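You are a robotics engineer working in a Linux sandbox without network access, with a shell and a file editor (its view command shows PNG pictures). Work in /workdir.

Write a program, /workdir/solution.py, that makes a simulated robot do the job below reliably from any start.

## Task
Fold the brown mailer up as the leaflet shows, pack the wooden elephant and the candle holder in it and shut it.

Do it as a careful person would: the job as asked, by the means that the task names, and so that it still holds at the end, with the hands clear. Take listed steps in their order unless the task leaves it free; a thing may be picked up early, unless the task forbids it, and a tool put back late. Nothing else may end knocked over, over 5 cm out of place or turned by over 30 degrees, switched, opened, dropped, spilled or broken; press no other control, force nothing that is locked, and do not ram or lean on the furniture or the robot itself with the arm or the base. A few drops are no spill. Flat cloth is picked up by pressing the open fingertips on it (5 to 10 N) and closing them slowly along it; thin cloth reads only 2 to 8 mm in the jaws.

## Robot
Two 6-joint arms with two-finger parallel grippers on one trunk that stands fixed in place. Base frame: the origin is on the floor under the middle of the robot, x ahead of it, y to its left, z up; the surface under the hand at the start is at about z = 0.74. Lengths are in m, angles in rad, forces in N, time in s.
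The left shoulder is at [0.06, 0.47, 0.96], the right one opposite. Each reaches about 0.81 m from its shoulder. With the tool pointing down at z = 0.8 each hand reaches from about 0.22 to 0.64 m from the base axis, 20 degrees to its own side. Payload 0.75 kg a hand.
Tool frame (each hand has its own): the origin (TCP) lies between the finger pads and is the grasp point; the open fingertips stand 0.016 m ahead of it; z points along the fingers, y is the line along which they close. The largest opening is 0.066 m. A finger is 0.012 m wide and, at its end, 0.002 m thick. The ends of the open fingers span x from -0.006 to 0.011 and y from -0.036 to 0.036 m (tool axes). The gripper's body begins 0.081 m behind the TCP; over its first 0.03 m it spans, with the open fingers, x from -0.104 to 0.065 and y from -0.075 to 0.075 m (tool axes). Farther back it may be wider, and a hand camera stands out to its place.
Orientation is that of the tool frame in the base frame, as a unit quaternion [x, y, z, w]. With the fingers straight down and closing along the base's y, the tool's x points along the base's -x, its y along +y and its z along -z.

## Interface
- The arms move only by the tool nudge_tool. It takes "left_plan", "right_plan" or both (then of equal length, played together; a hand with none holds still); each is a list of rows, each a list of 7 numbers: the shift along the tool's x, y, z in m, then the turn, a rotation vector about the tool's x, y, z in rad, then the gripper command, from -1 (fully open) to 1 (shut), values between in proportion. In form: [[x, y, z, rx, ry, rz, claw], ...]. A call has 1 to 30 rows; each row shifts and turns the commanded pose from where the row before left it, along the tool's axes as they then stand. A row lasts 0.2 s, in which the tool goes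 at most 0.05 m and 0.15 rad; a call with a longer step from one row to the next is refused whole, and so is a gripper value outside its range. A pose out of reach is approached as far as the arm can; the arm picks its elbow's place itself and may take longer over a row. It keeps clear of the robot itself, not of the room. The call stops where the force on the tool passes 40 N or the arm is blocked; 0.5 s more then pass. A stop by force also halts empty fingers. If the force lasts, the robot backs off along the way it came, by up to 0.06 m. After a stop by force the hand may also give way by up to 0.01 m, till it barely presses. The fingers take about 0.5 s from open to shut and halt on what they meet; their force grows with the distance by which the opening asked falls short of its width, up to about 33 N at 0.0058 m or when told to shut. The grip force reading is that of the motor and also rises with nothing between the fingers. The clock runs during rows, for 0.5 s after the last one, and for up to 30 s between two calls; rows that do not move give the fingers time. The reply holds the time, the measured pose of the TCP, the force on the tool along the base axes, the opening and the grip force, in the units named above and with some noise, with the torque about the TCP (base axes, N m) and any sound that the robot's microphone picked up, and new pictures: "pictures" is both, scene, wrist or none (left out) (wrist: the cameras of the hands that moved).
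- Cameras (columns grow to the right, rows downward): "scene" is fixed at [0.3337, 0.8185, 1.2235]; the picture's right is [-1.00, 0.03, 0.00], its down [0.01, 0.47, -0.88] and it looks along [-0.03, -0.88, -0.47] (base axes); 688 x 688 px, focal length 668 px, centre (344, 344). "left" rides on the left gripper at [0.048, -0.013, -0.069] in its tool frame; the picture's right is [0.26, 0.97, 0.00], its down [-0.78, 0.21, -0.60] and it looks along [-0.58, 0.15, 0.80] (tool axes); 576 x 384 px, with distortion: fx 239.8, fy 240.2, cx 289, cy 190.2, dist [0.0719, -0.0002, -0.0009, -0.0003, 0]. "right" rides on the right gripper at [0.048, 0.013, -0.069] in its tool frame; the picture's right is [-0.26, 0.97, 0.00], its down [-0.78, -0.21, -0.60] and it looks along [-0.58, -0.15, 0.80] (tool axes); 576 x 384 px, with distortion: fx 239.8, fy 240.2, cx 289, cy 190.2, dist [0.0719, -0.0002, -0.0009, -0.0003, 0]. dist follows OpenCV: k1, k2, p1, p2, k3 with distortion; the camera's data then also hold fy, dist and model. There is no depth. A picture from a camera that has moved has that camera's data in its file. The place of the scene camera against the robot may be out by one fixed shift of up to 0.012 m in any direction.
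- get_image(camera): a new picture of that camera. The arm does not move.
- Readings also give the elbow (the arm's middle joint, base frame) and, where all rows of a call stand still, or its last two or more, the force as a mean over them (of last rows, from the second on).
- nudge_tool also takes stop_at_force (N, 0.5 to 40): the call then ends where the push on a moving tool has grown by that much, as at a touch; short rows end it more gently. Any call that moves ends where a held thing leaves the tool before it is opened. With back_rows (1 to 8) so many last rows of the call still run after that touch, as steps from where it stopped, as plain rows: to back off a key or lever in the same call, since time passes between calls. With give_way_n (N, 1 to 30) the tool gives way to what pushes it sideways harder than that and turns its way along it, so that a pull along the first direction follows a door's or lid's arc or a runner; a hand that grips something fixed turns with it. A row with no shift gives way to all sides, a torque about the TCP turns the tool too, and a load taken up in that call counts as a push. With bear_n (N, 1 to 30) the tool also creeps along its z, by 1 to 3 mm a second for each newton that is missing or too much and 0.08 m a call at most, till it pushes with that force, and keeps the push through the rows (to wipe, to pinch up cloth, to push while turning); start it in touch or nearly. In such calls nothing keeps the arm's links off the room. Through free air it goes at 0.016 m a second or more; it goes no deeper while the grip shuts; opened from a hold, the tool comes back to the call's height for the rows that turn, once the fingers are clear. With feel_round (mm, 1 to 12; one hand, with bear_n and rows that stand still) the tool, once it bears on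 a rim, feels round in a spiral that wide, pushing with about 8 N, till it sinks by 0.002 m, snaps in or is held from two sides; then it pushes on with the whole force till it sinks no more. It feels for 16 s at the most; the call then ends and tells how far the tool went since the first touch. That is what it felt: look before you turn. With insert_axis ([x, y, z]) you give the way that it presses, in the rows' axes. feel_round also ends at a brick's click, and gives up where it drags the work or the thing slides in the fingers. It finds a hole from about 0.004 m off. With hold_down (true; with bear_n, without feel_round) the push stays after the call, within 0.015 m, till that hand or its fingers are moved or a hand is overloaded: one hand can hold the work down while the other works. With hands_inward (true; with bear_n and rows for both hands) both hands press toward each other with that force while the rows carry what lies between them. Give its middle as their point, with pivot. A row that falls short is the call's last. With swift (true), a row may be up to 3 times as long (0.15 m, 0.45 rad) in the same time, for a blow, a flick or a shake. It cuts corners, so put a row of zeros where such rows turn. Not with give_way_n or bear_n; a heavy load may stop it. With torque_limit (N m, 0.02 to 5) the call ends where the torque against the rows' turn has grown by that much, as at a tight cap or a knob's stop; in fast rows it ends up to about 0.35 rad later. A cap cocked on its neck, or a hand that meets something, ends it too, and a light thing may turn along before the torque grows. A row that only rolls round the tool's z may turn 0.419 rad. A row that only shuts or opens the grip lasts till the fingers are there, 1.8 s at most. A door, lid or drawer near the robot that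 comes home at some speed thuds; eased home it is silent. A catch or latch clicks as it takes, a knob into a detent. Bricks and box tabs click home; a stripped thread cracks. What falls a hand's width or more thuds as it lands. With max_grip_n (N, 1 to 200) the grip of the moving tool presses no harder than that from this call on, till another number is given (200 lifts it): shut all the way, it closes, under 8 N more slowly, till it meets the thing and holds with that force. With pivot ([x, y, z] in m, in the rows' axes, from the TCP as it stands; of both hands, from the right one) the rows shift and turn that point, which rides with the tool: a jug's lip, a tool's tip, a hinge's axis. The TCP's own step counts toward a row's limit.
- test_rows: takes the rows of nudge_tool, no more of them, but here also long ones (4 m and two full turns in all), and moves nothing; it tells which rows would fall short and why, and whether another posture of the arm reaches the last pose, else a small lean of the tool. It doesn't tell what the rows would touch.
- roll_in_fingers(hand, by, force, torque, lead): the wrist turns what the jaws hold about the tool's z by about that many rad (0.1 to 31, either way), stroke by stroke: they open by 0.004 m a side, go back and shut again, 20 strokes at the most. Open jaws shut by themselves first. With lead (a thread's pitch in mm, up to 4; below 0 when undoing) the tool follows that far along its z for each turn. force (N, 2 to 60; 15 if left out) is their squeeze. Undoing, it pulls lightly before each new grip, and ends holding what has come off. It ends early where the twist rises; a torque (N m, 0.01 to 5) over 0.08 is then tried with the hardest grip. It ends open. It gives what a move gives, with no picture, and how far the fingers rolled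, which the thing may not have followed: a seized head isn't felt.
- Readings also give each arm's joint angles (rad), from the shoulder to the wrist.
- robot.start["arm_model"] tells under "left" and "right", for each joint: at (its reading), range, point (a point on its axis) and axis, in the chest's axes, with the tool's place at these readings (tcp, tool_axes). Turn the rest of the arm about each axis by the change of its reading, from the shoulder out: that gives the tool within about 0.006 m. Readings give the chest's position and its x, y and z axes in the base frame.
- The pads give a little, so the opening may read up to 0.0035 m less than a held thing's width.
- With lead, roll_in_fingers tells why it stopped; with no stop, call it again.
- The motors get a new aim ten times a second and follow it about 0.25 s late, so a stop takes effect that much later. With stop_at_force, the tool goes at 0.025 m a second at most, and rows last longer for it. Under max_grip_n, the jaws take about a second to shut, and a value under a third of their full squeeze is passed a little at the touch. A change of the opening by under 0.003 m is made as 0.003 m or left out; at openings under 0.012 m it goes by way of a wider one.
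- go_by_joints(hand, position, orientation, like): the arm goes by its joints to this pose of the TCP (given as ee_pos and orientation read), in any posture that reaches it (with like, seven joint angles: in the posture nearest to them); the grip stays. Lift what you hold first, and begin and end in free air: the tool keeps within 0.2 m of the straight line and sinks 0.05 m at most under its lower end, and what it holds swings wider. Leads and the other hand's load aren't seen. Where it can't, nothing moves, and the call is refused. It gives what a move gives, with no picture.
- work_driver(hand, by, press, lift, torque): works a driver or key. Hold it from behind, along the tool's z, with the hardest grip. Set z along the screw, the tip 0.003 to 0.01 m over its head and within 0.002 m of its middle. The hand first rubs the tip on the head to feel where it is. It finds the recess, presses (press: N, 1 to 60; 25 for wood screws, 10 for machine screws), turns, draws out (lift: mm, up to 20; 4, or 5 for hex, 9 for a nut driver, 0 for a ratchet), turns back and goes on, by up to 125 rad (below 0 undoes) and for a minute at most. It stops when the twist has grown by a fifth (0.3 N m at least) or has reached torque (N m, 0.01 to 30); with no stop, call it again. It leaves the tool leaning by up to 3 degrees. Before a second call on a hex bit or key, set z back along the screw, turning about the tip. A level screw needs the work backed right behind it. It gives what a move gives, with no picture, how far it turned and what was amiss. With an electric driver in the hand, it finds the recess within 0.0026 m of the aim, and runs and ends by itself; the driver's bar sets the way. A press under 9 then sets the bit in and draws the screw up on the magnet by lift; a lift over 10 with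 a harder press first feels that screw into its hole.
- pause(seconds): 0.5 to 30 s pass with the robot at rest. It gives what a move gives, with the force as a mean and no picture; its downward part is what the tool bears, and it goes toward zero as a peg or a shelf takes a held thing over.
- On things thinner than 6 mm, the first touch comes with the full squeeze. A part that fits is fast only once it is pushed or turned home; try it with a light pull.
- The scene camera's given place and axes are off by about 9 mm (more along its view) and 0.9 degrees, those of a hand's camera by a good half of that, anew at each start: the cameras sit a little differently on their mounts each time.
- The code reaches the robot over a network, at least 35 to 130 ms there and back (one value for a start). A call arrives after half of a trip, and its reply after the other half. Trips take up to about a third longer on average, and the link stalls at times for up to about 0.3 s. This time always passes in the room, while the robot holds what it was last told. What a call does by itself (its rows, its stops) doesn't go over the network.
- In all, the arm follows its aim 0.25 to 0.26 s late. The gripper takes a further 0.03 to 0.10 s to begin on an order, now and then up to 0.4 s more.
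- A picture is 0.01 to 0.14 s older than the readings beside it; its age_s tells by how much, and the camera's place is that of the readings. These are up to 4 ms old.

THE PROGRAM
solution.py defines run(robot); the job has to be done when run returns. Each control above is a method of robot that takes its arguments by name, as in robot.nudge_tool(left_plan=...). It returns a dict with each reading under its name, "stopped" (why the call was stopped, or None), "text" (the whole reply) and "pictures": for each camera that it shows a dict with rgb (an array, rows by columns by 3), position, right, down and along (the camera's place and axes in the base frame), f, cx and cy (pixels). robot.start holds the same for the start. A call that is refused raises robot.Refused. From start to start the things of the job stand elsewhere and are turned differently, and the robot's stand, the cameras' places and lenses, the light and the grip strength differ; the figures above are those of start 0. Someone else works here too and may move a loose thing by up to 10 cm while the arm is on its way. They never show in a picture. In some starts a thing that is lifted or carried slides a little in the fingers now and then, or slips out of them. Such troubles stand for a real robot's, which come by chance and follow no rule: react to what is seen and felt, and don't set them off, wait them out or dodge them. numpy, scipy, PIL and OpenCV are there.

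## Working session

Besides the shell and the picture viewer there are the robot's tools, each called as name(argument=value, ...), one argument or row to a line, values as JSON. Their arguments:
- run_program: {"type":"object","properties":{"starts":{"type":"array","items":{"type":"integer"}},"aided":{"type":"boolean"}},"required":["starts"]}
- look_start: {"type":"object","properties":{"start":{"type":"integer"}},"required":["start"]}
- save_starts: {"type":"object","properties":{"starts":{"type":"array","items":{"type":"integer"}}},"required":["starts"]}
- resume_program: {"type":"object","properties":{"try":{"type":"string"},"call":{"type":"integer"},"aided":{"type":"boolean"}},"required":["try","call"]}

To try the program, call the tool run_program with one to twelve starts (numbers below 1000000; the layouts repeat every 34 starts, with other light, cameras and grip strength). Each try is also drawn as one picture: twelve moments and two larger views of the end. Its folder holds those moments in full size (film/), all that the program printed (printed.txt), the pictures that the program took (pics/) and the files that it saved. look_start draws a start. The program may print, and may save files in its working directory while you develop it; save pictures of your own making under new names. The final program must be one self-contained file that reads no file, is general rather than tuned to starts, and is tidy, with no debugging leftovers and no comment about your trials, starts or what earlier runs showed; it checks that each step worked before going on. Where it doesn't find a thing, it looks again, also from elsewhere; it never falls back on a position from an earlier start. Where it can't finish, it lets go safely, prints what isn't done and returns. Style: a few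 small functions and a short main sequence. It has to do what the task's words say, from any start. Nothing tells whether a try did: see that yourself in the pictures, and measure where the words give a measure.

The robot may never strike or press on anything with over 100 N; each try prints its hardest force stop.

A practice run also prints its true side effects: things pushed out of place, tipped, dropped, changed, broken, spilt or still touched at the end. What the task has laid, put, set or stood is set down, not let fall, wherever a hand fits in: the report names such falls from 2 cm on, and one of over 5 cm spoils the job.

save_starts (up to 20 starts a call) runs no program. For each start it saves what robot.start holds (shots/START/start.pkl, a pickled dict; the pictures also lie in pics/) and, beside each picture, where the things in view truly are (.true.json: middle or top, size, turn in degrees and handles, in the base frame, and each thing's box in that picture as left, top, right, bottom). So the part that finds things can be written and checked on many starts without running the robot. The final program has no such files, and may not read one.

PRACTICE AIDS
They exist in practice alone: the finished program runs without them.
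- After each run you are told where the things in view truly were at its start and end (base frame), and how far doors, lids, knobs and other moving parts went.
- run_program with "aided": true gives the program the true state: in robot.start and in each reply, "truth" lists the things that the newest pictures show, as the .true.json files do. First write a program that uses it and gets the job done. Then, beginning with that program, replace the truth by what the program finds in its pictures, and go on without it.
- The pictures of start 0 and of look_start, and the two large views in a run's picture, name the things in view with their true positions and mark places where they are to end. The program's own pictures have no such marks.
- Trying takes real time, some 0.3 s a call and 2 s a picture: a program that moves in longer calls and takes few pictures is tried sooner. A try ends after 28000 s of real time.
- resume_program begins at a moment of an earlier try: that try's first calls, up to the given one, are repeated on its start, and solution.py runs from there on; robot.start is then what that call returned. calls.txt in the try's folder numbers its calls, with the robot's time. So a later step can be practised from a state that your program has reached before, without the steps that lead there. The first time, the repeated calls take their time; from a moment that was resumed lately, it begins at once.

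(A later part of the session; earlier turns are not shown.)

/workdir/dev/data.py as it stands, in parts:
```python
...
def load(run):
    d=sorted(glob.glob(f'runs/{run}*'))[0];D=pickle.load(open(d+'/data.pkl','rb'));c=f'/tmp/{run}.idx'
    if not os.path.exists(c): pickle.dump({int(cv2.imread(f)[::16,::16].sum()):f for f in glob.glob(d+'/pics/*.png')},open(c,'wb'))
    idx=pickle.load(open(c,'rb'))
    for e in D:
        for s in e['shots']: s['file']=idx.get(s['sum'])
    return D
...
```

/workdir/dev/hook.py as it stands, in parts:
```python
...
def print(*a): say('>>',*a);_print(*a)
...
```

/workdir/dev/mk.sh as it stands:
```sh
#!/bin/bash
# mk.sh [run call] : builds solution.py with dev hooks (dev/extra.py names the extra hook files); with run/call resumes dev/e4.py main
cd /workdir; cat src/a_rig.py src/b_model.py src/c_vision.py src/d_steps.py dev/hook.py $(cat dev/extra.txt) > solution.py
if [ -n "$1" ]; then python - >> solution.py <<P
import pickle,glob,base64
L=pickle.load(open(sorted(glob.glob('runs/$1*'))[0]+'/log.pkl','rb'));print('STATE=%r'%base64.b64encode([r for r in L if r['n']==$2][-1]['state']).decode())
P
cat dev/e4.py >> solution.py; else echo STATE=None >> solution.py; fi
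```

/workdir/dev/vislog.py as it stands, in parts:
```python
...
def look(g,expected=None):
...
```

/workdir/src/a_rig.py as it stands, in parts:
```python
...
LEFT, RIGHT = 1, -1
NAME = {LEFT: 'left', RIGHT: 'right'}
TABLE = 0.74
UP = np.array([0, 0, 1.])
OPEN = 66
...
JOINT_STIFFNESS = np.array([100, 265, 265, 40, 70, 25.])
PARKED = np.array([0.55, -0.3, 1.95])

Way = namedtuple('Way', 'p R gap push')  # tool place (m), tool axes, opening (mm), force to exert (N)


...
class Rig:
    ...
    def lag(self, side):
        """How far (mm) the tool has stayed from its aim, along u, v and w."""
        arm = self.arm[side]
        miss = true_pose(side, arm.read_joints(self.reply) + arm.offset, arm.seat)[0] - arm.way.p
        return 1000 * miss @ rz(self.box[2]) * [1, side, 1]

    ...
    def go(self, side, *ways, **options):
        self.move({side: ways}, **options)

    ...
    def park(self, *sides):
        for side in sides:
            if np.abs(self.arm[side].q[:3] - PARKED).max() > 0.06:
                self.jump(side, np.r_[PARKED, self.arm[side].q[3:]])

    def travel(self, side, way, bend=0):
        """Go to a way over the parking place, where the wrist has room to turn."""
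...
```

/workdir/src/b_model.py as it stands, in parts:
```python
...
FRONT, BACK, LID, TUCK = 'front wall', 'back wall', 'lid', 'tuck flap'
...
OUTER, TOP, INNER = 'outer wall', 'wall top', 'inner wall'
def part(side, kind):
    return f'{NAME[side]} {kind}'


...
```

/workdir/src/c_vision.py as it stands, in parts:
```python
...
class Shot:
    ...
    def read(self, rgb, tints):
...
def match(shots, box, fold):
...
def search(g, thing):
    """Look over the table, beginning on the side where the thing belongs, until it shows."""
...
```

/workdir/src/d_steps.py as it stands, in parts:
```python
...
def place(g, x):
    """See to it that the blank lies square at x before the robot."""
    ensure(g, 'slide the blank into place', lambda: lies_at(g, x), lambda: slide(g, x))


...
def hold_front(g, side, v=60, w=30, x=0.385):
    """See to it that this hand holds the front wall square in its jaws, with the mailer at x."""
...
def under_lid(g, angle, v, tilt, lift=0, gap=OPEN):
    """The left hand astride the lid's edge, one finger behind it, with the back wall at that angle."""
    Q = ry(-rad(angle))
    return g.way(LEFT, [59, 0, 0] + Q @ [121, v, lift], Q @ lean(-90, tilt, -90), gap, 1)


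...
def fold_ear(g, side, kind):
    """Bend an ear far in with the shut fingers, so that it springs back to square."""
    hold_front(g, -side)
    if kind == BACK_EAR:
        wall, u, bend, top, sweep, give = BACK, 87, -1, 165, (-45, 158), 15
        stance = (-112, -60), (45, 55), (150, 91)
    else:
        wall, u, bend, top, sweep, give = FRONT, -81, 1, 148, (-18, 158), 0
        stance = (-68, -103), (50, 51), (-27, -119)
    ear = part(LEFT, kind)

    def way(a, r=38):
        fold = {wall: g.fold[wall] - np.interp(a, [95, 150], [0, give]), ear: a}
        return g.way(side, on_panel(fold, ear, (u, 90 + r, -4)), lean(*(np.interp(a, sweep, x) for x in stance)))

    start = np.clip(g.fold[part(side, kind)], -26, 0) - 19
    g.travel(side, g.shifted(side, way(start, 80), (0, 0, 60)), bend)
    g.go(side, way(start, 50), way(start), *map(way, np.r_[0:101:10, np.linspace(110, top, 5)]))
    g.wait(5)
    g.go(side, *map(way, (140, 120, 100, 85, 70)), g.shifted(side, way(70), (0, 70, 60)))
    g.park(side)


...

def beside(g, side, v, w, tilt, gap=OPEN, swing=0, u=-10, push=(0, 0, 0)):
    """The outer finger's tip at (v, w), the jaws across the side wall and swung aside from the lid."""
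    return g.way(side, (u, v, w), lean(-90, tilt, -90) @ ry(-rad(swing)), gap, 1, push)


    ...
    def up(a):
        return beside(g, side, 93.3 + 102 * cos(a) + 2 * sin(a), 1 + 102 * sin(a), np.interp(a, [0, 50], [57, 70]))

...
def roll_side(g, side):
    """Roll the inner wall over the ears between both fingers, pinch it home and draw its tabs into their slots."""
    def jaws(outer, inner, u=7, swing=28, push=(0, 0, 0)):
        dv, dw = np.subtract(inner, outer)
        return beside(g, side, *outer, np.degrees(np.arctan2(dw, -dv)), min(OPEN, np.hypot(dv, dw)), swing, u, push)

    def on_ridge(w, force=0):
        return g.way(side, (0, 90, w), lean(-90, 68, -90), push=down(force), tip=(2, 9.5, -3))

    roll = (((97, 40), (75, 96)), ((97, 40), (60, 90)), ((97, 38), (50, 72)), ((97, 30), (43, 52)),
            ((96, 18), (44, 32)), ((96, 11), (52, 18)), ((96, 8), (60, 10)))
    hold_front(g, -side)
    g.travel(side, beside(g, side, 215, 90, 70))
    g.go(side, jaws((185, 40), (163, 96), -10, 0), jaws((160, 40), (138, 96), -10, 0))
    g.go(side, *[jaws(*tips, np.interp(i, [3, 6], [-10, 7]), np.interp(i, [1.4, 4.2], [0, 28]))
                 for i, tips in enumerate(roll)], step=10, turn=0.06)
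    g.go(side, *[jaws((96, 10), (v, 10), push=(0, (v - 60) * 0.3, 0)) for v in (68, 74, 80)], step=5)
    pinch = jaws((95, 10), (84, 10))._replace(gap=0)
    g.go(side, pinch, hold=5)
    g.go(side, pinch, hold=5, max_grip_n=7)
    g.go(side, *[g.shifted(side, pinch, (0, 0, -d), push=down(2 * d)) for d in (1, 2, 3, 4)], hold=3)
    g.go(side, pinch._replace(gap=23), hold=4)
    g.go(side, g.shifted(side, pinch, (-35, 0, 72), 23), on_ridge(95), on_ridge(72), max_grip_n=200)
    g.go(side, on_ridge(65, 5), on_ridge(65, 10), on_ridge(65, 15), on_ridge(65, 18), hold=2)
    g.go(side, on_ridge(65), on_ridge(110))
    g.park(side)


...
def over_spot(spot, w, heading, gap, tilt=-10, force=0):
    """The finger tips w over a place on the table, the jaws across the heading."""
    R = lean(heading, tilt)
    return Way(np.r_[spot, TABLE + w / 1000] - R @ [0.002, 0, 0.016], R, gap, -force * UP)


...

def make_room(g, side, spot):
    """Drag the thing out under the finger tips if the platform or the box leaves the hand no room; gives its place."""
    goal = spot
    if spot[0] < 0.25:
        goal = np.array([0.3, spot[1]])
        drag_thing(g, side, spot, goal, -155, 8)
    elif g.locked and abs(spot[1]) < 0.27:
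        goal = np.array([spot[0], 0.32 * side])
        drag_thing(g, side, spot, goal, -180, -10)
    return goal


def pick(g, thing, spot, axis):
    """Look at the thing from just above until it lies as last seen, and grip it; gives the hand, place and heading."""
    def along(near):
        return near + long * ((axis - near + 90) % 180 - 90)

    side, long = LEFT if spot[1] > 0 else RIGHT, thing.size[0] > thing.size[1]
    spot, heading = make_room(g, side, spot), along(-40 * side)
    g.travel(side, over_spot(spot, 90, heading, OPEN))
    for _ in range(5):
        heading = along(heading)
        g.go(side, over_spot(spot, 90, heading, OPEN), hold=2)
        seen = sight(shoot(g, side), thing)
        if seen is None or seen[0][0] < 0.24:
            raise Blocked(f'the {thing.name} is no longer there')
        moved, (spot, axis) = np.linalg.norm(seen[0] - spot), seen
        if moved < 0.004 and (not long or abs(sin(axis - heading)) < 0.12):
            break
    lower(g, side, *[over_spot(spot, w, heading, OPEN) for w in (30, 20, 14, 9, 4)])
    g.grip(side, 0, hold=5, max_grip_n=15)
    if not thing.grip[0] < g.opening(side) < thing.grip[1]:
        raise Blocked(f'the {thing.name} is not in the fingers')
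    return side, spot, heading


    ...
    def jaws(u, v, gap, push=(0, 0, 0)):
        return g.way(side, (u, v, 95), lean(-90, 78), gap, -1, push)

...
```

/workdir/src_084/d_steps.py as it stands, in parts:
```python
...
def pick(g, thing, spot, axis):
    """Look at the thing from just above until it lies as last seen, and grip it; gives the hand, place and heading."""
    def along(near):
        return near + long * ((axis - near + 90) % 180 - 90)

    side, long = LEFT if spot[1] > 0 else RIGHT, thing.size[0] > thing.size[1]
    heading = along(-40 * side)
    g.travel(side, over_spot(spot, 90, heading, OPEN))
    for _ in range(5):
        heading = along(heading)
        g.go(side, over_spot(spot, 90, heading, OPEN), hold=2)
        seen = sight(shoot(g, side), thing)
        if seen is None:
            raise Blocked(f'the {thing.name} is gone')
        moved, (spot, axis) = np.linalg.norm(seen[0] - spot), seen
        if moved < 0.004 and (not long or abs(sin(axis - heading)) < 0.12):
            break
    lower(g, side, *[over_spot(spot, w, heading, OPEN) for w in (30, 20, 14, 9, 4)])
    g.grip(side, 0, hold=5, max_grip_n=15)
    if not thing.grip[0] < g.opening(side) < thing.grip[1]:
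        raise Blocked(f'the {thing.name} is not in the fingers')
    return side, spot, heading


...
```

```bash
cd /workdir; cat dev/drypick.py; cat dev/reach.py; sed -n 1,40p dev/check.py | cut -c1-260
```

```text
# kinematic dry run of set_aside and pack over the places that a thing may be moved to
import sys;sys.argv=['x','none'];exec(open('/workdir/dev/dry2.py').read())
FULL=False;starts={}
for L in range(34):
    T={t['name']:t for f in glob.glob(f'shots/{L}/pics/*.true.json') for t in json.load(open(f))['things']}
    for t in THINGS: starts.setdefault(t.name,[]).append(T[t.name]['centre'][:2])
for k,v in starts.items(): print(k,np.min(v,0),np.max(v,0))
_dt=drag_thing
def drag_thing(g,side,spot,goal,*h):
    _dt(g,side,spot,goal,*h);k=next(iter(g.things));g.things[k]=(goal,g.things[k][1])
rng=np.random.default_rng(0);bad=0
for i in range(300):
    G=g=Rig(Fake(0));g.n=0;g.held=46;g.park(1,-1);t=THINGS[i%2];packing=i%4>1;g.box=np.array([.385,0,0])
    base=np.array([.33,.45*np.sign(t.berth)]) if packing else np.array(starts[t.name][rng.integers(34)])
    a=rng.uniform(0,6.28);spot=base+rng.uniform(.07,.1)*np.array([np.cos(a),np.sin(a)]);yaw=rng.uniform(-180,180);spot=np.array([rng.uniform(.33,.42),np.sign(t.berth)*rng.uniform(.12,.25)]) if packing and i%12>7 else spot;g.locked={FRONT:90} if packing else {};g.things={t.name:(spot,yaw)};g.layout=(t.name[:6],packing,*spot.round(2).tolist(),round(yaw))
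    try: pack(g,t) if packing else set_aside(g,t,(spot,yaw))
    except Blocked as e:
        import traceback;print(g.layout,e,[f'{f.name}:{f.lineno}' for f in traceback.extract_tb(e.__traceback__)][1:4])
for k,v in worst.items(): print(*k[0],k[1],v)
# reach.py run : replays the whole job kinematically with each start's calibration; prints the least elbow bend / joint margins per site
import sys,os,pickle,glob,numpy as np
os.chdir('/workdir');exec(''.join(open(f'src/{f}.py').read() for f in('a_rig','b_model','c_vision','d_steps')))
class Fake:
    Refused=KeyboardInterrupt
    def __init__(s,n): s.start=pickle.load(open(f'shots/{n}/start.pkl','rb'))
def call(g,tool,**kw):
    r=dict(stopped=None,text='',pictures={})
    for s,a in g.arm.items():
        p,R=tool_pose(s,a.q-a.offset);r.update({a.name+'_ee_pos':p,a.name+'_orientation':Rotation.from_matrix(R).as_quat(),a.name+'_joint angles':np.insert(a.q-a.offset,2,0),a.name+'_grip_width':max(a.gap,g.held)/1000})
    g.reply=r;return ''
Rig.call=call
worst={}
def site():
    f=sys._getframe(2)
    while f.f_code.co_name in('aims','move','go','braced','jump','park','travel','grip','<lambda>','follow','posture','postures','<listcomp>','note','shoot_from','lower'): f=f.f_back
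    return f.f_code.co_name,f.f_lineno
def note(k,d,lim):
    if d<lim:
        t=site()
        if d<worst.get((t,k),(999,))[0]: worst[t,k]=(round(d,1),G.label)
_postures=postures
def postures(side,p,R):
    note(NAME[side][0]+'.reach',1000*(UPPER_ARM+FOREARM-np.linalg.norm(p-R[:,2]*HAND-shoulder(side))),25);return _postures(side,p,R)
_command=Arm.command
def command(a,q,push):
    for j in range(6): note(f'{a.name[0]}.J{j+1}'+'-+'[int(q[j]>JOINT_RANGE[j].mean())],np.degrees(min(q[j]-a.offset[j]-JOINT_RANGE[j,0],JOINT_RANGE[j,1]-q[j]+a.offset[j])),6)
    return _command(a,q,push)
Arm.command=command
shoot=lambda g,side=0:None
def fit_expected(g,box,fold,w):
    g.fold.update({k:v+g.rng.normal()*SPREAD*3 for k,v in w.items()});g.box=g.box+g.rng.normal(size=3)*[.002,.002,.01]*SPREAD;return 1
_ensure=ensure
def ensure(g,what,done,action,w=None):
    def act():
        g.held=46 if 'aside' in what else 2
        try: action()
        except Blocked as e:
            import traceback;print(g.label,what,e,[f'{f.name}:{f.lineno}' for f in traceback.extract_tb(e.__traceback__)][1:4]);g.park(1,-1)
        if 'pack' in what: g.packed.add(what[9:])
        g.clicks+=2;g.held=2
    _ensure(g,what,done,act,w)
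def search(g,t):
    g.held=46;return g.things[t.name]
sight=lambda s,t:G.things[t.name];is_packed=lambda g,t:t.name in g.packed
SPREAD=float(sys.argv[1])
for d in sorted(x for a in sys.argv[2:] for x in glob.glob(f'runs/{a}*')):
    st=pickle.loads(next(r for r in pickle.load(open(d+'/log.pkl','rb')) if 'state' in r)['state'])
    G=g=Rig(Fake(0));g.label=d[5:];g.held=0;g.packed=set();g.rng=np.random.default_rng(len(worst));g.box=np.array([.255,0,0])
    for s,a in g.arm.items(): a.recalibrate(np.r_[st['arm'][s]['offset'],st['arm'][s]['seat'],st['arm'][s]['mount']])
    g.things={t.name:(np.array([.31,.45*np.sign(t.berth)]),g.rng.uniform(-180,180)) for t in THINGS}
    try:
        g.park(1,-1)
        for stage in raise_front_and_back,fold_ears,fold_sides,pack_things,close_lid: stage(g)
    except Unfinished as e: print('UNFINISHED',g.label,e)
for k,v in sorted(worst.items(),key=lambda kv:kv[0][0][1]): print(*k[0],k[1],*v)
from scipy.spatial import cKDTree
def boxpts(x0,x1,y0,y1,z0,z1,d=7):
    a=[np.linspace(l,h,max(2,int((h-l)/d)+1)) for l,h in((x0,x1),(y0,y1),(z0,z1))];P=np.stack(np.meshgrid(*a,indexing='ij'),-1).reshape(-1,3)
    return P[(np.isclose(P,[x0,y0,z0])|np.isclose(P,[x1,y1,z1])).any(1)]
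def fingerpts():
    S=np.array([(16,-4,9,0,2),(-34,-21,15,4,22),(-54,-28,29,6,27),(-81,-22,30,8,27)]);P=[]
    for z in np.r_[np.arange(16,-30,-3),np.arange(-30,-82,-5)]:
        x0,x1,y0,y1=[np.interp(-z,-S[:,0],S[:,i]) for i in(1,2,3,4)];P.append(boxpts(x0,x1,y0,y1,z,z,4))
    P=np.unique(np.vstack(P),axis=0);return P
FING=fingerpts()
PARTS={'rail':boxpts(-22,30,-77,77,-108,-81),'bigcam':boxpts(-115,-62,-22,22,-150,-100),'neck':boxpts(-62,-30,-10,10,-140,-115),'wrist':boxpts(-40,20,-30,30,-200,-108)}
def handpts(h,q,claw,f=None):
    p,R,pts,ax=fk(h,q,True);o=33*(1-claw)/2;s=-SIDE[h]
    L=dict(PARTS,cam=boxpts(40,68,13*s-14,13*s+14,-95,-66));F=np.vstack([FING+[0,o,0],(FING+[0,o,0])*[1,-1,1]])
    L['tip']=F[F[:,2]>4];L['finger']=F[F[:,2]<=4]
    W={k:p*1000+v@R.T for k,v in L.items()}
    e,w=pts[2]*1000,pts[4]*1000;d=unit(w-e);a=unit(np.cross(d,UP));b=np.cross(d,a)
    W['arm']=np.array([e+(w-e)*t+30*(a*np.cos(c)+b*np.sin(c)) for t in np.linspace(0,1.05,25) for c in np.arange(0,6.2,.6)])
    return W
def paneldist(P,poly):
    poly=np.array(poly,float);a=poly;b=np.roll(poly,-1,0);d=b-a;r=P[:,None,:2]-a
    t=np.clip((r*d).sum(2)/((d*d).sum(1)+1e-9),0,1);e=np.linalg.norm(r-t[...,None]*d,axis=2).min(1)
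    cr=((a[:,1]>P[:,1:2])!=(b[:,1]>P[:,1:2]))&(P[:,0:1]<a[:,0]+d[:,0]*(P[:,1:2]-a[:,1])/(d[:,1]+1e-9));e[cr.sum(1)%2==1]=0
    return np.hypot(e,np.maximum(abs(P[:,2])-1.5,0))
def draw(W,T,box,tag):
    ims=[]
    for M in(np.array([[0,-1,0],[-1,0,0]]),np.array([[0,-1,0],[0,0,-1]]),np.array([[1,0,0],[0,0,-1]])):
        im=np.full((330,400,3),255,np.uint8);o=np.array([200,165 if M[1,0] else 300]);px=lambda P:(P@M.T*.75+o).astype(np.int32)
        for h,c in(('left',(0,0,200)),('right',(200,0,0))):
            P=px((np.vstack(list(W[h].values()))-[box[0]*1000,box[1]*1000,740])@rz(box[2]));P=P[(P>=0).all(1)&(P<[400,330]).all(1)];im[P[:,1],P[:,0]]=c
        for k,(R,t) in T.items(): cv2.polylines(im,[px(np.c_[PANELS[k][3],np.zeros(len(PANELS[k][3]))]@R.T+t)],True,(0,110,0),1)
        x=175-box[0]*1000;cv2.polylines(im,[px(np.array([(x-200,300,90),(x,300,90),(x,-300,90),(x,-300,50),(x-200,-300,50)]))],False,(90,90,90))
        ims.append(im)
    im=np.hstack(ims);cv2.putText(im,tag,(3,14),0,.5,(0,0,0));return im
prev={};shots=[];want=sys.argv[1:];last={}
for n,(tag,paths,box,fold) in enumerate(f.frames):
    m=max(map(len,paths.values()));worst={}
    key=tag.split()[0] if tag else ''
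    for i in sorted(set([*range(0,m,2),m-1])):
        fo=fold[min(len(fold)-1,int(round((i+1)/m*len(fold)-1)))] if isinstance(fold,list) else {k:prev.get(k,0)+(fold[k]-prev.get(k,0))*(i+1)/m for k in fold}
```

```bash
cd /workdir; cat > dev/latch.py <<'P'
import glob,re,sys,pickle,numpy as np
for d in sorted(x for a in sys.argv[1:] for x in glob.glob(f'/workdir/runs/{a}*')):
    L=pickle.load(open(d+'/log.pkl','rb'));A={int(m[1]):l for l in open(d+'/all.txt') if (m:=re.match(r'#(\d+) roll_side',l))}
    rolls=[];last=-9
    for r in L:
        if r['tag'].startswith('roll_side'):
            if r['n']>last+1: rolls.append([])
            last=r['n'];rolls[-1].append(r)
    for R in rolls:
        n0=min(int(r['tag'].split(':')[1]) for r in R);s=next((re.search(r'\|([lr]) e',A[r['n']])[1] for r in R if '|' in A[r['n']].split('||')[0]),None)
        if not s: continue
        S={'l':'left','r':'right'}[s];o=[]
        for k in 4,7,8,9,11:
            rs=[r for r in R if int(r['tag'].split(':')[1])-n0==k]
            if not rs: continue
            r=rs[-1];T={t['name'].replace('brown mailer ',''):t.get('now') for t in r['reply'].get('truth',[])};e=re.search(r'e\[(.*?)\]',A[r['n']])[1].split()
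            f=lambda k:'%.0f'%T[k] if T.get(k) is not None else '?'
            o.append(f"{f(S+' wall top')}/{f(S+' inner wall')}"+(f" v{e[1]} z{e[2]} F{r['reply'][S+'_wrist_force'][2]:.0f}" if k in(8,) else f" v{e[1]}" if k==4 else f" w{r['reply'][S+'_grip_width']*1000:.1f} g{r['reply'][S+'_gripper_force']:.0f}" if k==7 else '')+'*'*any('click' in A[x['n']] for x in rs))
        print(d.split('/')[-1].replace('start',''),s,*o,sep=' | ')
P
python dev/latch.py 079 084 091
```

```text
079_19 | l | 70/107 v1 | 69/111 w9.0 g9 | 79/101 v0 z1 F11 | 79/100 | 89/92*
079_19 | r | 70/108 v1 | 70/110 w9.0 g9 | 80/100 v1 z1 F20* | 80/99 | 88/92
079_21 | l | 70/106 v2 | 70/110 w8.8 g8 | 80/100 v1 z1 F17* | 80/100 | 88/92
079_21 | r | 71/103 v0 | 70/110 w8.8 g8 | 81/100 v0 z2 F14* | 81/99 | 88/92
079_24 | l | 71/103 v1 | 69/111 w8.8 g8 | 80/100 v1 z0 F19* | 80/99 | 88/92
079_24 | r | 69/109 v1 | 70/110 w8.8 g8 | 81/100 v-1 z1 F16* | 81/99 | 89/92
079_27 | l | 71/103 v0 | 70/110 w8.8 g8 | 80/100 v0 z0 F17* | 80/99 | 89/92
079_27 | r | 73/99 v0 | 76/104 w8.8 g9 | 80/100 v-1 z1 F14* | 80/99 | 88/91
079_28 | l | 70/106 v2 | 70/110 w8.8 g9 | 80/100 v1 z1 F17* | 80/99 | 88/92
079_28 | r | 70/107 v0 | 70/110 w8.8 g9 | 81/99 v0 z0 F15* | 81/98 | 88/92
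079_29 | l | 70/106 v1 | 70/110 w8.6 g9 | 81/100 v0 z-2 F14* | 81/98 | 89/92
079_29 | r | 70/104 v1 | 70/110 w8.6 g8 | 80/100 v-1 z2 F20* | 80/99 | 89/91
079_30 | l | 70/107 v2 | 70/110 w8.8 g8 | 81/100 v0 z-1 F16* | 80/99 | 88/92
079_30 | r | 71/103 v1 | 74/107 w8.8 g9 | 80/100 v0 z2 F15* | 80/99 | 88/92
079_31 | l | 75/105 v6 | 75/105 w8.7 g8 | 79/101 v1 z-1 F14 | 79/100 | 89/91*
079_32 | l | 71/104 v2 | 71/109 w8.8 g7 | 80/100 v2 z0 F16* | 80/99 | 88/92
079_32 | r | 73/100 v0 | 70/110 w8.8 g7 | 81/100 v-1 z3 F13* | 81/98 | 89/92
079_33 | l | 72/101 v-1 | 69/111 w8.8 g8 | 80/100 v-1 z-1 F10* | 80/99 | 89/92
079_33 | r | 71/103 v1 | 69/111 w8.8 g8 | 81/100 v1 z1 F12* | 81/98 | 88/92
084_31 | l | 70/106 v1 | 70/110 w8.7 g8 | 80/100 v0 z-1 F14* | 80/99 | 89/91
084_31 | r | 71/103 v-1 | 70/111 w8.7 g9 | 80/100 v-1 z0 F17* | 80/99 | 89/92
084_35 | l | 69/109 v4 | 70/110 w8.8 g9 | 80/101 v1 z1 F20* | 80/100 | 88/92
084_35 | r | 72/101 v2 | 74/106 w8.8 g9 | 81/100 v1 z0 F11* | 81/98 | 89/90
084_37 | l | 72/102 v0 | 71/109 w8.8 g8 | 80/100 v0 z0 F12* | 80/99 | 88/93
084_37 | r | 69/109 v0 | 70/110 w8.8 g8 | 80/100 v-1 z1 F18* | 80/99 | 88/92
084_40 | l | 72/102 v1 | 69/111 w8.8 g8 | 80/100 v1 z0 F17* | 80/99 | 88/92
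084_40 | r | 71/104 v0 | 69/111 w8.8 g9 | 80/100 v1 z0 F14* | 80/99 | 89/92
084_42 | l | 70/108 v3 | 70/110 w8.7 g8 | 79/101 v1 z0 F14 | 79/100 | 87/94*
084_42 | r | 72/102 v0 | 75/105 w8.7 g9 | 81/99 v0 z1 F15* | 81/98 | 89/91
084_45 | l | 71/104 v2 | 70/110 w8.7 g9 | 80/100 v2 z-1 F16* | 80/99 | 88/92
084_45 | r | 71/104 v-1 | 70/110 w8.7 g9 | 79/101 v-2 z0 F18 | 80/100 | 89/92*
084_48 | l | 73/100 v1 | 69/111 w8.8 g8 | 73/107 v1 z1 F13 | 73/106 | 85/95*
084_48 | r | 72/100 v1 | 70/110 w8.8 g8 | 81/100 v0 z2 F15* | 81/99 | 88/92
084_54 | l | 70/107 v2 | 70/110 w8.8 g8 | 80/100 v0 z0 F15* | 80/99 | 88/92
084_54 | r | 70/105 v0 | 70/110 w8.8 g8 | 80/100 v-2 z1 F17* | 80/99 | 88/91
084_57 | l | 72/101 v-1 | 69/111 w8.8 g8 | 80/100 v-1 z-1 F10* | 80/99 | 89/92
084_57 | r | 72/102 v1 | 69/111 w8.8 g8 | 80/100 v0 z1 F12* | 81/99 | 88/92
084_66 | l | 70/106 v2 | 70/110 w8.8 g8 | 78/103 v1 z1 F15 | 77/102 | 88/91*
084_66 | r | 70/106 v1 | 70/110 w8.8 g7 | 80/100 v0 z0 F18* | 80/99 | 88/91
091_106 | l | 68/111 v7 | 68/112 w8.9 g9 | 69/111 v3 z-1 F16 | 68/105 | 39/79
091_106 | l | 70/110 v4 | 70/110 w8.9 g9 | 71/109 v1 z0 F12 | 68/106 | 42/78
091_106 | l | 70/110 v4 | 70/110 w8.9 g9 | 71/109 v0 z1 F12 | 71/108 | 88/93*
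091_106 | r | 70/107 v0 | 70/110 w8.9 g9 | 80/100 v0 z1 F19* | 80/99 | 88/92
091_118 | l | 69/109 v2 | 70/110 w8.7 g9 | 80/100 v0 z1 F17* | 80/99 | 89/92
091_118 | r | 71/104 v1 | 74/106 w9.0 g9 | 81/99 v-1 z1 F18* | 81/98 | 88/92
091_121 | l | 69/109 v4 | 72/108 w8.7 g10 | 81/99 v1 z0 F16* | 81/98 | 88/92
091_121 | r | 70/106 v-1 | 70/110 w8.7 g8 | 80/100 v0 z0 F16* | 81/99 | 88/92
```

```bash
cd /workdir; cat > solution.py <<'P'
def run(robot):
    r=robot.start
    def show(r):
        print(r['text'][:1500])
        print({t['name'].replace('brown mailer ',''):(t.get('now'),t['centre']) for t in r.get('truth',[]) if any(k in t['name'] for k in('left','front wall','back wall')) or t['name']=='brown mailer'})
    show(r)
    for c in('scene','left','right'): r=robot.get_image(camera=c)
    show(r)
P
```

```text
(no output)
```

resume_program(
  try="089_start118",
  call=484,
  aided=true,
)

```text
start 118: the program ran to its end; ended at 843 s after 3 calls; force stops 1, the hardest at 40 N; side effects: gift box is still touched; gift box front is still touched; picture: runs/092_start118/film.png
truly, at the start (base frame, m): brown mailer middle [0.282, -0.049, 0.741], turned -114.0 degrees; wooden elephant middle [0.343, 0.301, 0.748], turned 178.0 degrees; brown mailer inside top [0.285, -0.05, 0.743], turned -114.0 degrees; candle holder middle [0.339, -0.33, 0.75], turned -110.0 degrees; brown mailer right lid wing middle [0.401, -0.217, 0.741], turned to 0.0 degrees (shut 90.0, open 0.0); brown mailer right back ear middle [0.314, -0.191, 0.741], turned to 0.0 degrees (shut 90.0, open 0.0); brown mailer left front ear middle [0.249, 0.093, 0.741], turned to -0.0 degrees (shut 90.0, open 0.0); brown mailer left outer wall middle [0.332, 0.064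, 0.741], turned to -0.0 degrees (shut 90.0, open 0.0); brown mailer lid middle [0.443, -0.122, 0.741], turned to -0.0 degrees (shut 90.0, open 0.0); brown mailer left wall top middle [0.346, 0.095, 0.741], turned to 0.0 degrees (shut 90.0, open 0.0); brown mailer back wall middle [0.363, -0.086, 0.741], turned to -0.0 degrees (shut 90.0, open 0.0); brown mailer left inner wall middle [0.36, 0.126, 0.741], turned to 0.0 degrees (shut 90.0, open 0.0); brown mailer right outer wall middle [0.231, -0.162, 0.741], turned to -0.0 degrees (shut 90.0, open 0.0); brown mailer right wall top middle [0.217, -0.193, 0.741], turned to 0.0 degrees (shut 90.0, open 0.0); brown mailer front wall middle [0.2, -0.012, 0.741], turned to 0.0 degrees (shut 90.0, open 0.0); brown mailer right inner wall middle [0.203, -0.223, 0.741], turned to 0.0 degrees (shut 90.0, open 0.0)
truly, at the end (base frame, m): brown mailer middle [0.384, -0.001, 0.742], turned -91.0 degrees; wooden elephant middle [0.324, 0.446, 0.748], turned 179.0 degrees; brown mailer left outer wall middle [0.385, 0.093, 0.772], turned to 89.6 degrees (shut 90.0, open 0.0); brown mailer left inner wall middle [0.385, 0.085, 0.774], turned to 98.9 degrees (shut 90.0, open 0.0); brown mailer left front ear middle [0.352, 0.09, 0.771], turned to 89.5 degrees (shut 90.0, open 0.0); brown mailer right front ear middle [0.349, -0.093, 0.771], turned to 84.4 degrees (shut 90.0, open 0.0); brown mailer left wall top middle [0.385, 0.089, 0.803], turned to 80.3 degrees (shut 90.0, open 0.0); brown mailer front wall middle [0.324, 0.0, 0.772], turned to 89.4 degrees (shut 90.0, open 0.0); brown mailer right outer wall middle [0.382, -0.125, 0.742], turned to 0.7 degrees (shut 90.0, open 0.0); brown mailer right back ear middle [0.417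, -0.086, 0.772], turned to 101.0 degrees (shut 90.0, open 0.0); brown mailer back wall middle [0.444, -0.002, 0.772], turned to 88.1 degrees (shut 90.0, open 0.0); brown mailer left lid wing middle [0.449, 0.103, 0.861], turned to -2.3 degrees (shut 90.0, open 0.0); brown mailer right inner wall middle [0.381, -0.192, 0.743], turned to 0.0 degrees (shut 90.0, open 0.0); brown mailer lid middle [0.446, -0.002, 0.86], turned to 0.7 degrees (shut 90.0, open 0.0); brown mailer right lid wing middle [0.444, -0.107, 0.861], turned to 0.1 degrees (shut 90.0, open 0.0); brown mailer tuck flap middle [0.448, -0.002, 0.944], turned to 0.0 degrees (shut 90.0, open 0.0)
truly, parts that move: brown mailer right lid wing turns from 90 (shut) to 0 (open) degrees: 0 at the start, 0 to 0.1 on the way, 0.1 at the end; brown mailer right back ear turns from 90 (shut) to 0 (open) degrees: 0 at the start, -49.5 to 172 on the way, 101 at the end; brown mailer left front ear turns from 90 (shut) to 0 (open) degrees: -0 at the start, -0 to 150.3 on the way, 89.5 at the end; brown mailer left outer wall turns from 90 (shut) to 0 (open) degrees: -0 at the start, -0 to 90.2 on the way, 89.6 at the end; brown mailer lid turns from 90 (shut) to 0 (open) degrees: -0 at the start, -0.2 to 6.5 on the way, 0.7 at the end; brown mailer left wall top turns from 90 (shut) to 0 (open) degrees: 0 at the start, -0.1 to 98.9 on the way, 80.3 at the end; brown mailer back wall turns from 90 (shut) to 0 (open) degrees: -0 at the start, -0 to 154.4 on the way, 88.1 at the end; brown mailer left inner wall turns from 90 (shut) to 0 (open) degrees: 0 at the start, 0 to 110.7 on the way, 98.9 at the end
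time: 843.0
left_ee_pos: [0.3903, 0.1018, 0.7613]
left_orientation: [-0.058, 0.973, -0.002, 0.222]
left_wrist_force: [1.6, -3.1, 0.1]
left_ft_torque: [0.13, -0.02, 0.02]
left_grip_width: 0.0194
left_gripper_force: 0.9
left_joint angles: [0.991, 0.681, 0.0, 1.684, -0.665, 0.649, 1.621]
left_elbow: [0.189, 0.2729, 1.1559]
right_ee_pos: [0.3243, -0.0684, 0.7809]
right_orientation: [0.69, 0.721, 0.043, -0.044]
right_wrist_force: [-4.1, -4.3, 2.2]
right_ft_torque: [0.33, -0.18, -0.03]
right_grip_width: 0.0017
right_gripper_force: 32.4
right_joint angles: [0.958, 0.635, 0.0, 1.606, 0.103, 0.803, 2.416]
right_elbow: [0.19, -0.2851, 1.1661]
left joints allow a turn about the tool's z of: [4.712, -1.396]
chest position: [-0.0001, -0.0002, 0.96]
chest axes: [[1.0, 0.0, 0.0001], [0.0, 1.0, 0.0001], [-0.0001, -0.0001, 1.0]]
stops so far: 1, the hardest at 40 N
stopped in row 2 (left hand): the force on the tool passed its limit at 40 N (the readings are from after the stop); the commanded pose is now the measured one
{'brown mailer': (None, [0.384, -0.001, 0.741]), 'left outer wall': (89.6, [0.385, 0.092, 0.772]), 'left inner wall': (98.9, [0.385, 0.085, 0.774]), 'left back ear': (89.6, [0.419, 0.088, 0.772]), 'left front ear': (89.5, [0.352, 0.09, 0.771]), 'left wall top': (80.3, [0.385, 0.089, 0.803]), 'front wall': (89.4, [0.324, 0.0, 0.772]), 'back wall': (88.1, [0.444, -0.002, 0.772]), 'left lid wing': (-2.3, [0.449, 0.102, 0.861])}
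taken
{'brown mailer': (None, [0.384, -0.001, 0.742]), 'left outer wall': (89.6, [0.385, 0.093, 0.772]), 'left inner wall': (98.9, [0.385, 0.085, 0.774]), 'left front ear': (89.5, [0.352, 0.09, 0.771]), 'left wall top': (80.3, [0.385, 0.089, 0.803]), 'front wall': (89.4, [0.324, 0.0, 0.772]), 'back wall': (88.1, [0.444, -0.002, 0.772]), 'left lid wing': (-2.3, [0.449, 0.103, 0.861])}
```

```bash
cd /workdir; python - <<'P'
s=open('src/d_steps.py').read()
a="""    pinch = jaws((95, 10), (84, 10))._replace(gap=0)
"""
b="""    felt = np.clip(g.lag(side)[1], 0, 6)  # the inner finger has to bear on the wall to draw it down
    pinch = jaws((95 + felt, 10), (84 + felt, 10))._replace(gap=0)
"""
assert a in s
open('src/d_steps.py','w').write(s.replace(a,b))
P
cat > dev/e4.py <<'P'
def main(g):
    roll_side(g,LEFT)
    look(g,{part(LEFT,OUTER):90,part(LEFT,TOP):87,part(LEFT,INNER):93})
P
grep ' look q' runs/091_start106/all.txt | sed -n '/#5[0-9][0-9]/p'; dev/mk.sh 091_start106 550 && tail -3 solution.py | cut -c1-100
```

```text
#503 look q98 388 0 -1   B=88 lw=-4
#521 look q93 388 -2 -1   lo=50 lt=44
#533 look q94 394 -2 1   F=55
#550 look q97 386 0 0   F=89
#574 look q96 384 3 1   lo=51 lt=79 li=16/65
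#597 look q97 384 4 1   lbe=99/93 lo=51 lt=26 li=79/65
def main(g):
    roll_side(g,LEFT)
    look(g,{part(LEFT,OUTER):90,part(LEFT,TOP):87,part(LEFT,INNER):93})
```

resume_program(
  try="091_start106",
  call=550,
  aided=true,
)

```text
start 106: the program ran to its end; ended at 955 s after 23 calls; force stops 0; side effects: gift box front is still touched; picture: runs/093_start106/film.png
truly, at the start (base frame, m): brown mailer middle [0.252, 0.057, 0.741], turned -55.0 degrees; wooden elephant middle [0.3, 0.363, 0.748], turned 56.0 degrees; brown mailer inside top [0.255, 0.059, 0.743], turned -55.0 degrees; candle holder middle [0.284, -0.232, 0.75], turned -73.0 degrees; brown mailer left lid wing middle [0.339, 0.244, 0.741], turned to 0.0 degrees (shut 90.0, open 0.0); brown mailer tuck flap middle [0.467, 0.206, 0.741], turned to -0.0 degrees (shut 90.0, open 0.0); brown mailer lid middle [0.398, 0.158, 0.741], turned to -0.0 degrees (shut 90.0, open 0.0); brown mailer left back ear middle [0.258, 0.203, 0.741], turned to 0.0 degrees (shut 90.0, open 0.0); brown mailer back wall middle [0.325, 0.108, 0.741], turned to -0.0 degrees (shut 90.0, open 0.0); brown mailer left outer wall middle [0.181, 0.159, 0.741], turned to -0.0 degrees (shut 90.0, open 0.0); brown mailer left wall top middle [0.162, 0.187, 0.741], turned to 0.0 degrees (shut 90.0, open 0.0); brown mailer right outer wall middle [0.322, -0.045, 0.741], turned to -0.0 degrees (shut 90.0, open 0.0); brown mailer left inner wall middle [0.143, 0.214, 0.741], turned to 0.0 degrees (shut 90.0, open 0.0); brown mailer right lid wing middle [0.458, 0.072, 0.741], turned to 0.0 degrees (shut 90.0, open 0.0); brown mailer right front ear middle [0.245, -0.089, 0.741], turned to -0.0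 degrees (shut 90.0, open 0.0); brown mailer right wall top middle [0.341, -0.073, 0.741], turned to 0.0 degrees (shut 90.0, open 0.0)
truly, at the end (base frame, m): brown mailer middle [0.383, 0.002, 0.741], turned -89.0 degrees; wooden elephant middle [0.33, 0.451, 0.748], turned 60.0 degrees; brown mailer inside top [0.387, 0.003, 0.743], turned -89.0 degrees; candle holder middle [0.328, -0.451, 0.75], turned -73.0 degrees; brown mailer right front ear middle [0.352, -0.09, 0.771], turned to 85.4 degrees (shut 90.0, open 0.0); brown mailer front wall middle [0.323, 0.001, 0.772], turned to 88.2 degrees (shut 90.0, open 0.0); brown mailer right outer wall middle [0.386, -0.122, 0.742], turned to 0.2 degrees (shut 90.0, open 0.0); brown mailer right back ear middle [0.422, -0.082, 0.773], turned to 100.8 degrees (shut 90.0, open 0.0); brown mailer right wall top middle [0.387, -0.155, 0.742], turned to -0.0 degrees (shut 90.0, open 0.0); brown mailer back wall middle [0.446, 0.004, 0.772], turned to 83.5 degrees (shut 90.0, open 0.0); brown mailer right inner wall middle [0.388, -0.189, 0.742], turned to 0.0 degrees (shut 90.0, open 0.0); brown mailer left front ear middle [0.347, 0.093, 0.772], turned to 87.2 degrees (shut 90.0, open 0.0); brown mailer right lid wing middle [0.458, -0.1, 0.86], turned to 0.6 degrees (shut 90.0, open 0.0); brown mailer lid middle [0.455, 0.004, 0.859], turned to 0.3 degrees (shut 90.0, open 0.0); brown mailer left inner wall middle [0.38, 0.106, 0.807], turned to 64.7 degrees (shut 90.0, open 0.0); brown mailer left outer wall middle [0.38, 0.115, 0.765], turned to 51.0 degrees (shut 90.0, open 0.0)
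truly, parts that move: brown mailer left lid wing turns from 90 (shut) to 0 (open) degrees: 0 at the start, -23.4 to 62.8 on the way, -3.9 at the end; brown mailer tuck flap turns from 90 (shut) to 0 (open) degrees: -0 at the start, -0 to 0.7 on the way, 0.6 at the end; brown mailer lid turns from 90 (shut) to 0 (open) degrees: -0 at the start, -0.2 to 6.7 on the way, 0.3 at the end; brown mailer left back ear turns from 90 (shut) to 0 (open) degrees: 0 at the start, -42.7 to 169.8 on the way, 91.9 at the end; brown mailer back wall turns from 90 (shut) to 0 (open) degrees: -0 at the start, -1.5 to 152.5 on the way, 83.5 at the end; brown mailer left outer wall turns from 90 (shut) to 0 (open) degrees: -0 at the start, -0 to 90.6 on the way, 51 at the end; brown mailer left wall top turns from 90 (shut) to 0 (open) degrees: 0 at the start, -0.1 to 82.6 on the way, 42.3 at the end; brown mailer right outer wall turns from 90 (shut) to 0 (open) degrees: -0 at the start, -0 to 0.8 on the way, 0.2 at the end
```

```bash
cd /workdir; grep -v 'get_image\|  || $' runs/091_start106/all.txt | sed -n '/#503 look q/,/#550 look q/p' | cut -c1-170; grep -v 'get_image\|  || $' runs/093*/all.txt | cut -c1-170
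```

```text
#503 look q98 388 0 -1   B=88 lw=-4
#506 raise_side:1105 |r e[1 0 1] F[-1 -2 -6] w3  || F=76 B=84
#508 raise_side:1107 |r e[ 0 -3 -3] F[-2 -3 10] w3  || F=84 lo=6 lt=3
#509 raise_side:1108 |l e[ 0  0 -2] F[-7  6  4] w65  || lo=85 lt=6 li=5
#510 raise_side:1109 |l e[ 0 -2  5] F[-3  4  7] w65  || lfe=91 lo=90 lt=82 li=14
#512 raise_side:1111 |l e[ 1  0 -1] F[ 7 -3 -6] w65  || lfe=87 lo=50 lt=46 li=2
#521 look q93 388 -2 -1   lo=50 lt=44
#522 let_go:918 |r e[ 0  0 -1] F[ 0 -1 -6] w66  || F=53
#533 look q94 394 -2 1   F=55
#537 take_front:886 |r e[-1  0 -1] F[1 2 3] w29  || F=50
#538 take_front:887 |r e[ 0 -1 -2] F[-2 -1 -4] w12  || F=69
#539 take_front:888 |r e[1 0 0] F[-2 -1 -5] w12  || F=66
#540 take_front:889 |r e[3 1 3] F[ 1  2 -4] w2  || F=83 B=80
#542 take_front:895 |r e[1 0 4] F[ -5 -10   9] w2  || F=88
#550 look q97 386 0 0   F=89
#554 roll_side:1129 |l e[-4 -3  3] F[-4  6  3] w41  || lbe=89 lo=88 lt=68 li=80
#555 roll_side:1129 |l e[-2 -2  0] F[-4  8  3] w36  || li=85
#556 roll_side:1131 |l e[-1  4 -2] F[  2 -14  -6] w16  || li=110
#558 roll_side:1135 |l e[-3 -1 -1] F[  4 -11  -2] w9  || B=83
#560 roll_side:1137 |l e[-1  1  1] F[ 4 -8 -7] w23  || li=106
#561 roll_side:1138 |l e[-2  1  0] F[-6  4  5] w0  || lo=51 lt=47 li=65
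#562 roll_side:1139 |l e[-2 -1  0] F[ 0 -4 20] w0  || lbe=93 lt=41 li=78
#563 roll_side:1140 |l e[ 0 -1 -1] F[ 7 -5 -6] w0  || li=65
#573 look q96 384 3 2   lbe=99/92 lo=51 lt=83 li=11/65
real time 1898 sim [955.4]
```

```bash
cd /workdir; cat > dev/latch2.py <<'P'
import glob,re,sys,pickle,numpy as np
rows=[]
for d in sorted(x for a in sys.argv[1:] for x in glob.glob(f'/workdir/runs/{a}*')):
    L=pickle.load(open(d+'/log.pkl','rb'));A={int(m[1]):l for l in open(d+'/all.txt') if (m:=re.match(r'#(\d+) roll_side',l))}
    rolls=[];last=-9
    for r in L:
        if r['tag'].startswith('roll_side'):
            if r['n']>last+1: rolls.append([])
            last=r['n'];rolls[-1].append(r)
    for R in rolls:
        n0=min(int(r['tag'].split(':')[1]) for r in R);s=next((re.search(r'\|([lr]) e',A[r['n']])[1] for r in R if '|' in A[r['n']].split('||')[0]),None)
        if s!='l': continue
        o=[]
        for k in 0,4,7,8:
            rs=[r for r in R if int(r['tag'].split(':')[1])-n0==k]
            if not rs: continue
            r=rs[-1];T={t['name'].replace('brown mailer ',''):t.get('now') for t in r['reply'].get('truth',[])}
            f=lambda k:'%.1f'%T[k] if T.get(k) is not None else '?'
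            o.append(f"B{f('back wall')} F{f('front wall')}"+(f" top {f('left wall top')}" if k>4 else '')+'*'*any('click' in A[x['n']] for x in rs))
        print(d.split('/')[-1].replace('start',''),*o,sep=' | ')
P
python dev/latch2.py 077 079 084 091
```

```text
077_16 | B83.7 F89.5 | B85.1 F89.6 | B85.0 F89.5 top 70.1 | B88.0 F89.6 top 80.2*
077_19 | B83.3 F88.6 | B84.4 F88.3 | B84.4 F87.8 top 71.8 | B84.4 F87.8 top 79.9
077_20 | B83.2 F88.9 | B84.5 F88.8 | B84.5 F88.7 top 69.8 | B84.5 F88.5 top 78.7
077_21 | B84.7 F88.3 | B85.8 F88.2 | B85.7 F87.1 top 70.6 | B87.5 F87.5 top 80.4*
077_22 | B84.4 F89.0 | B85.9 F89.0 | B85.8 F88.1 top 72.7 | B87.9 F88.4 top 80.6*
077_23 | B83.4 F89.3 | B84.8 F89.2 | B84.8 F89.2 top 69.1 | B87.5 F89.2 top 80.2*
077_24 | B85.2 F88.9 | B86.4 F88.7 | B86.4 F88.7 top 69.9 | B88.0 F88.7 top 80.7*
077_26 | B85.6 F89.0 | B86.4 F89.0 | B86.4 F89.0 top 69.9 | B87.9 F89.0 top 80.5*
079_19 | B83.3 F88.4 | B84.5 F88.3 | B84.5 F88.3 top 69.3 | B84.5 F88.3 top 79.1
079_21 | B83.8 F89.1 | B84.9 F89.0 | B84.9 F88.9 top 69.6 | B87.9 F88.8 top 79.9*
079_24 | B84.9 F88.1 | B86.1 F88.3 | B86.0 F88.2 top 68.8 | B88.1 F88.3 top 80.1*
079_27 | B84.8 F88.8 | B86.6 F88.9 | B86.5 F88.7 top 69.7 | B87.9 F88.8 top 80.2*
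079_28 | B85.4 F89.0 | B86.6 F88.8 | B86.5 F88.7 top 69.7 | B88.0 F88.7 top 80.4*
079_29 | B84.6 F88.5 | B86.5 F88.8 | B86.4 F88.7 top 70.1 | B87.9 F88.6 top 80.9*
079_30 | B84.1 F88.8 | B85.2 F88.9 | B85.1 F88.8 top 69.5 | B88.0 F88.8 top 80.6*
079_31 | B83.0 F88.8 | B84.2 F88.8 | B84.2 F88.8 top 75.3 | B84.2 F88.8 top 79.2
079_32 | B84.5 F88.5 | B85.9 F88.2 | B85.9 F87.5 top 71.4 | B87.9 F88.0 top 80.3*
079_33 | B84.1 F89.2 | B85.9 F89.1 | B85.8 F88.9 top 68.9 | B87.7 F88.9 top 80.2*
084_31 | B84.2 F87.2 | B85.2 F87.2 | B85.1 F86.9 top 70.2 | B87.7 F87.3 top 80.2*
084_35 | B83.9 F87.5 | B85.0 F87.6 | B85.1 F87.0 top 70.5 | B88.0 F87.3 top 79.8*
084_37 | B85.7 F88.5 | B86.7 F88.2 | B86.6 F87.4 top 71.4 | B87.5 F87.5 top 80.4*
084_40 | B84.2 F88.9 | B85.4 F88.9 | B85.3 F88.7 top 69.2 | B88.0 F88.7 top 80.5*
084_42 | B83.3 F83.9 | B84.4 F83.9 | B84.3 F83.8 top 69.7 | B84.3 F83.6 top 79.3
084_45 | B84.4 F88.8 | B85.3 F88.6 | B85.3 F88.5 top 70.2 | B88.0 F88.4 top 80.5*
084_48 | B81.2 F88.0 | B82.5 F87.0 | B82.9 F86.6 top 69.2 | B83.0 F86.6 top 72.7
084_54 | B83.8 F87.1 | B85.8 F87.0 | B85.7 F86.8 top 69.9 | B87.6 F87.0 top 80.2*
084_57 | B84.3 F86.9 | B86.3 F85.9 | B86.2 F85.5 top 69.4 | B87.4 F86.1 top 80.3*
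084_66 | B82.9 F88.2 | B84.2 F88.5 | B84.1 F88.7 top 70.0 | B84.1 F88.7 top 77.6
091_106 | B80.4 F88.6 | B82.0 F88.3 | B82.8 F88.3 top 68.4 | B82.8 F88.3 top 68.9
091_106 | B83.3 F88.6 | B83.8 F88.8 | B83.8 F88.7 top 69.8 | B83.8 F88.6 top 71.0
091_106 | B83.8 F88.6 | B83.9 F88.9 | B83.9 F88.7 top 70.0 | B83.9 F88.5 top 71.0
091_118 | B84.9 F89.2 | B86.1 F89.0 | B86.1 F88.9 top 69.9 | B88.0 F88.8 top 80.2*
091_121 | B84.5 F88.3 | B85.6 F88.3 | B85.6 F87.7 top 72.4 | B88.0 F87.9 top 81.0*
```

```bash
cd /workdir; cp src_089/d_steps.py src/d_steps.py; python - <<'P'
s=open('src/d_steps.py').read()
def sub(a,b):
    global s
    assert s.count(a)==1,a
    s=s.replace(a,b)
sub('''def beside(g, side,''','''def nudge_back(g):
    """Push the lid from behind till the back wall is upright: while that leans, its ears hold a side wall up."""
    def way(a, v=70):
        return under_lid(g, a, v, 112, -3, 0)

    start = min(g.fold[BACK], 87) - 13
    g.travel(LEFT, way(start, 190), -1)
    g.go(LEFT, way(start), way(84), way(90), way(95), step=10, hold=3)
    g.go(LEFT, way(80), way(80, 190))
    g.park(LEFT)


def beside(g, side,''')
sub('''    hold_front(g, -side)
    g.travel(side, beside(g, side, 215, 90, 70))
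''','''    hold_front(g, -side)
    if BACK not in g.locked:
        nudge_back(g)
    g.travel(side, beside(g, side, 215, 90, 70))
''')
sub('''def make_room(g, side, spot):
    """Drag the thing out under the finger tips if the platform or the box leaves the hand no room; gives its place."""
    goal = spot
    if spot[0] < 0.25:
        goal = np.array([0.3, spot[1]])
''','''def meets_platform(spot, heading):
    """Whether the hand's body would come too near the robot's platform in gripping a thing there."""
    way = over_spot(spot, 0, heading, OPEN)
    return (way.p + HAND_CORNERS @ way.R.T)[:, 0].min() < PLATFORM_EDGE + 0.02


def make_room(g, side, spot, heading):
    """Drag the thing out under the finger tips if the platform or the box leaves the hand no room; gives its place."""
    goal = spot
    if meets_platform(spot - [0.005, 0], heading):
        goal = np.array([0.33, spot[1]])
''')
sub('''    spot, heading = make_room(g, side, spot), along(-40 * side)
''','''    heading = along(-40 * side)
    spot = make_room(g, side, spot, heading)
''')
sub('''        if seen is None or seen[0][0] < 0.24:
''','''        if seen is None or meets_platform(seen[0], heading):
''')
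open('src/d_steps.py','w').write(s)
s=open('src/a_rig.py').read()
sub('''TABLE = 0.74
''','''TABLE, PLATFORM_EDGE = 0.74, 0.175
''')
sub('''PARKED = np.array([0.55, -0.3, 1.95])
''','''PARKED = np.array([0.55, -0.3, 1.95])
HAND_CORNERS = np.array([(x, y * side, z) for x, y, z in ((-115, 22, -125), (-22, 77, -95), (30, 77, -95))
                         for side in NAME]) / 1000
''')
open('src/a_rig.py','w').write(s)
P
python dev/dry2.py full 5 2>&1 | grep -i 'calls\|nudge\|layout'; python dev/drypick.py 2>&1 | tail -30; dev/mk.sh 091_start106 550
```

```text
calls 553
nudge_back 1096 l.limit5- (2, 5)
nudge_back 1096 l.limit2+ (8, 5)
nudge_back 1097 l.limit2+ (2, 5)
nudge_back 1097 l.limit5- (12, 5)
nudge_back 1098 l.limit2+ (6, 5)
nudge_back 1098 l.limit5- (4, 5)
nudge_back 1099 l.limit5- (4, 5)
candle holder [ 0.284 -0.397] [ 0.444 -0.206]
wooden elephant [0.288 0.196] [0.454 0.448]
lower 1168 r.finger/plat (4, ('candle', False, 0.21, -0.35, -88))
drag_thing 1179 r.finger/plat (1, ('candle', False, 0.21, -0.35, -88))
drag_thing 1177 l.limit6- (5, ('wooden', True, 0.28, 0.52, 63))
lower 1168 l.limit6- (3, ('wooden', True, 0.28, 0.52, 63))
drag_thing 1179 l.limit6- (3, ('wooden', True, 0.28, 0.52, 63))
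drag_thing 1180 l.limit6- (6, ('wooden', True, 0.28, 0.52, 63))
drag_thing 1181 l.limit6- (7, ('wooden', True, 0.28, 0.52, 63))
drag_thing 1177 r.limit6- (12, ('candle', True, 0.25, -0.48, 129))
lower 1168 r.limit6- (9, ('candle', True, 0.25, -0.48, 129))
drag_thing 1179 r.limit6- (9, ('candle', True, 0.25, -0.48, 129))
drag_thing 1180 r.limit6- (12, ('candle', True, 0.25, -0.48, 129))
drag_thing 1179 l.finger/plat (11, ('wooden', False, 0.22, 0.24, -18))
```

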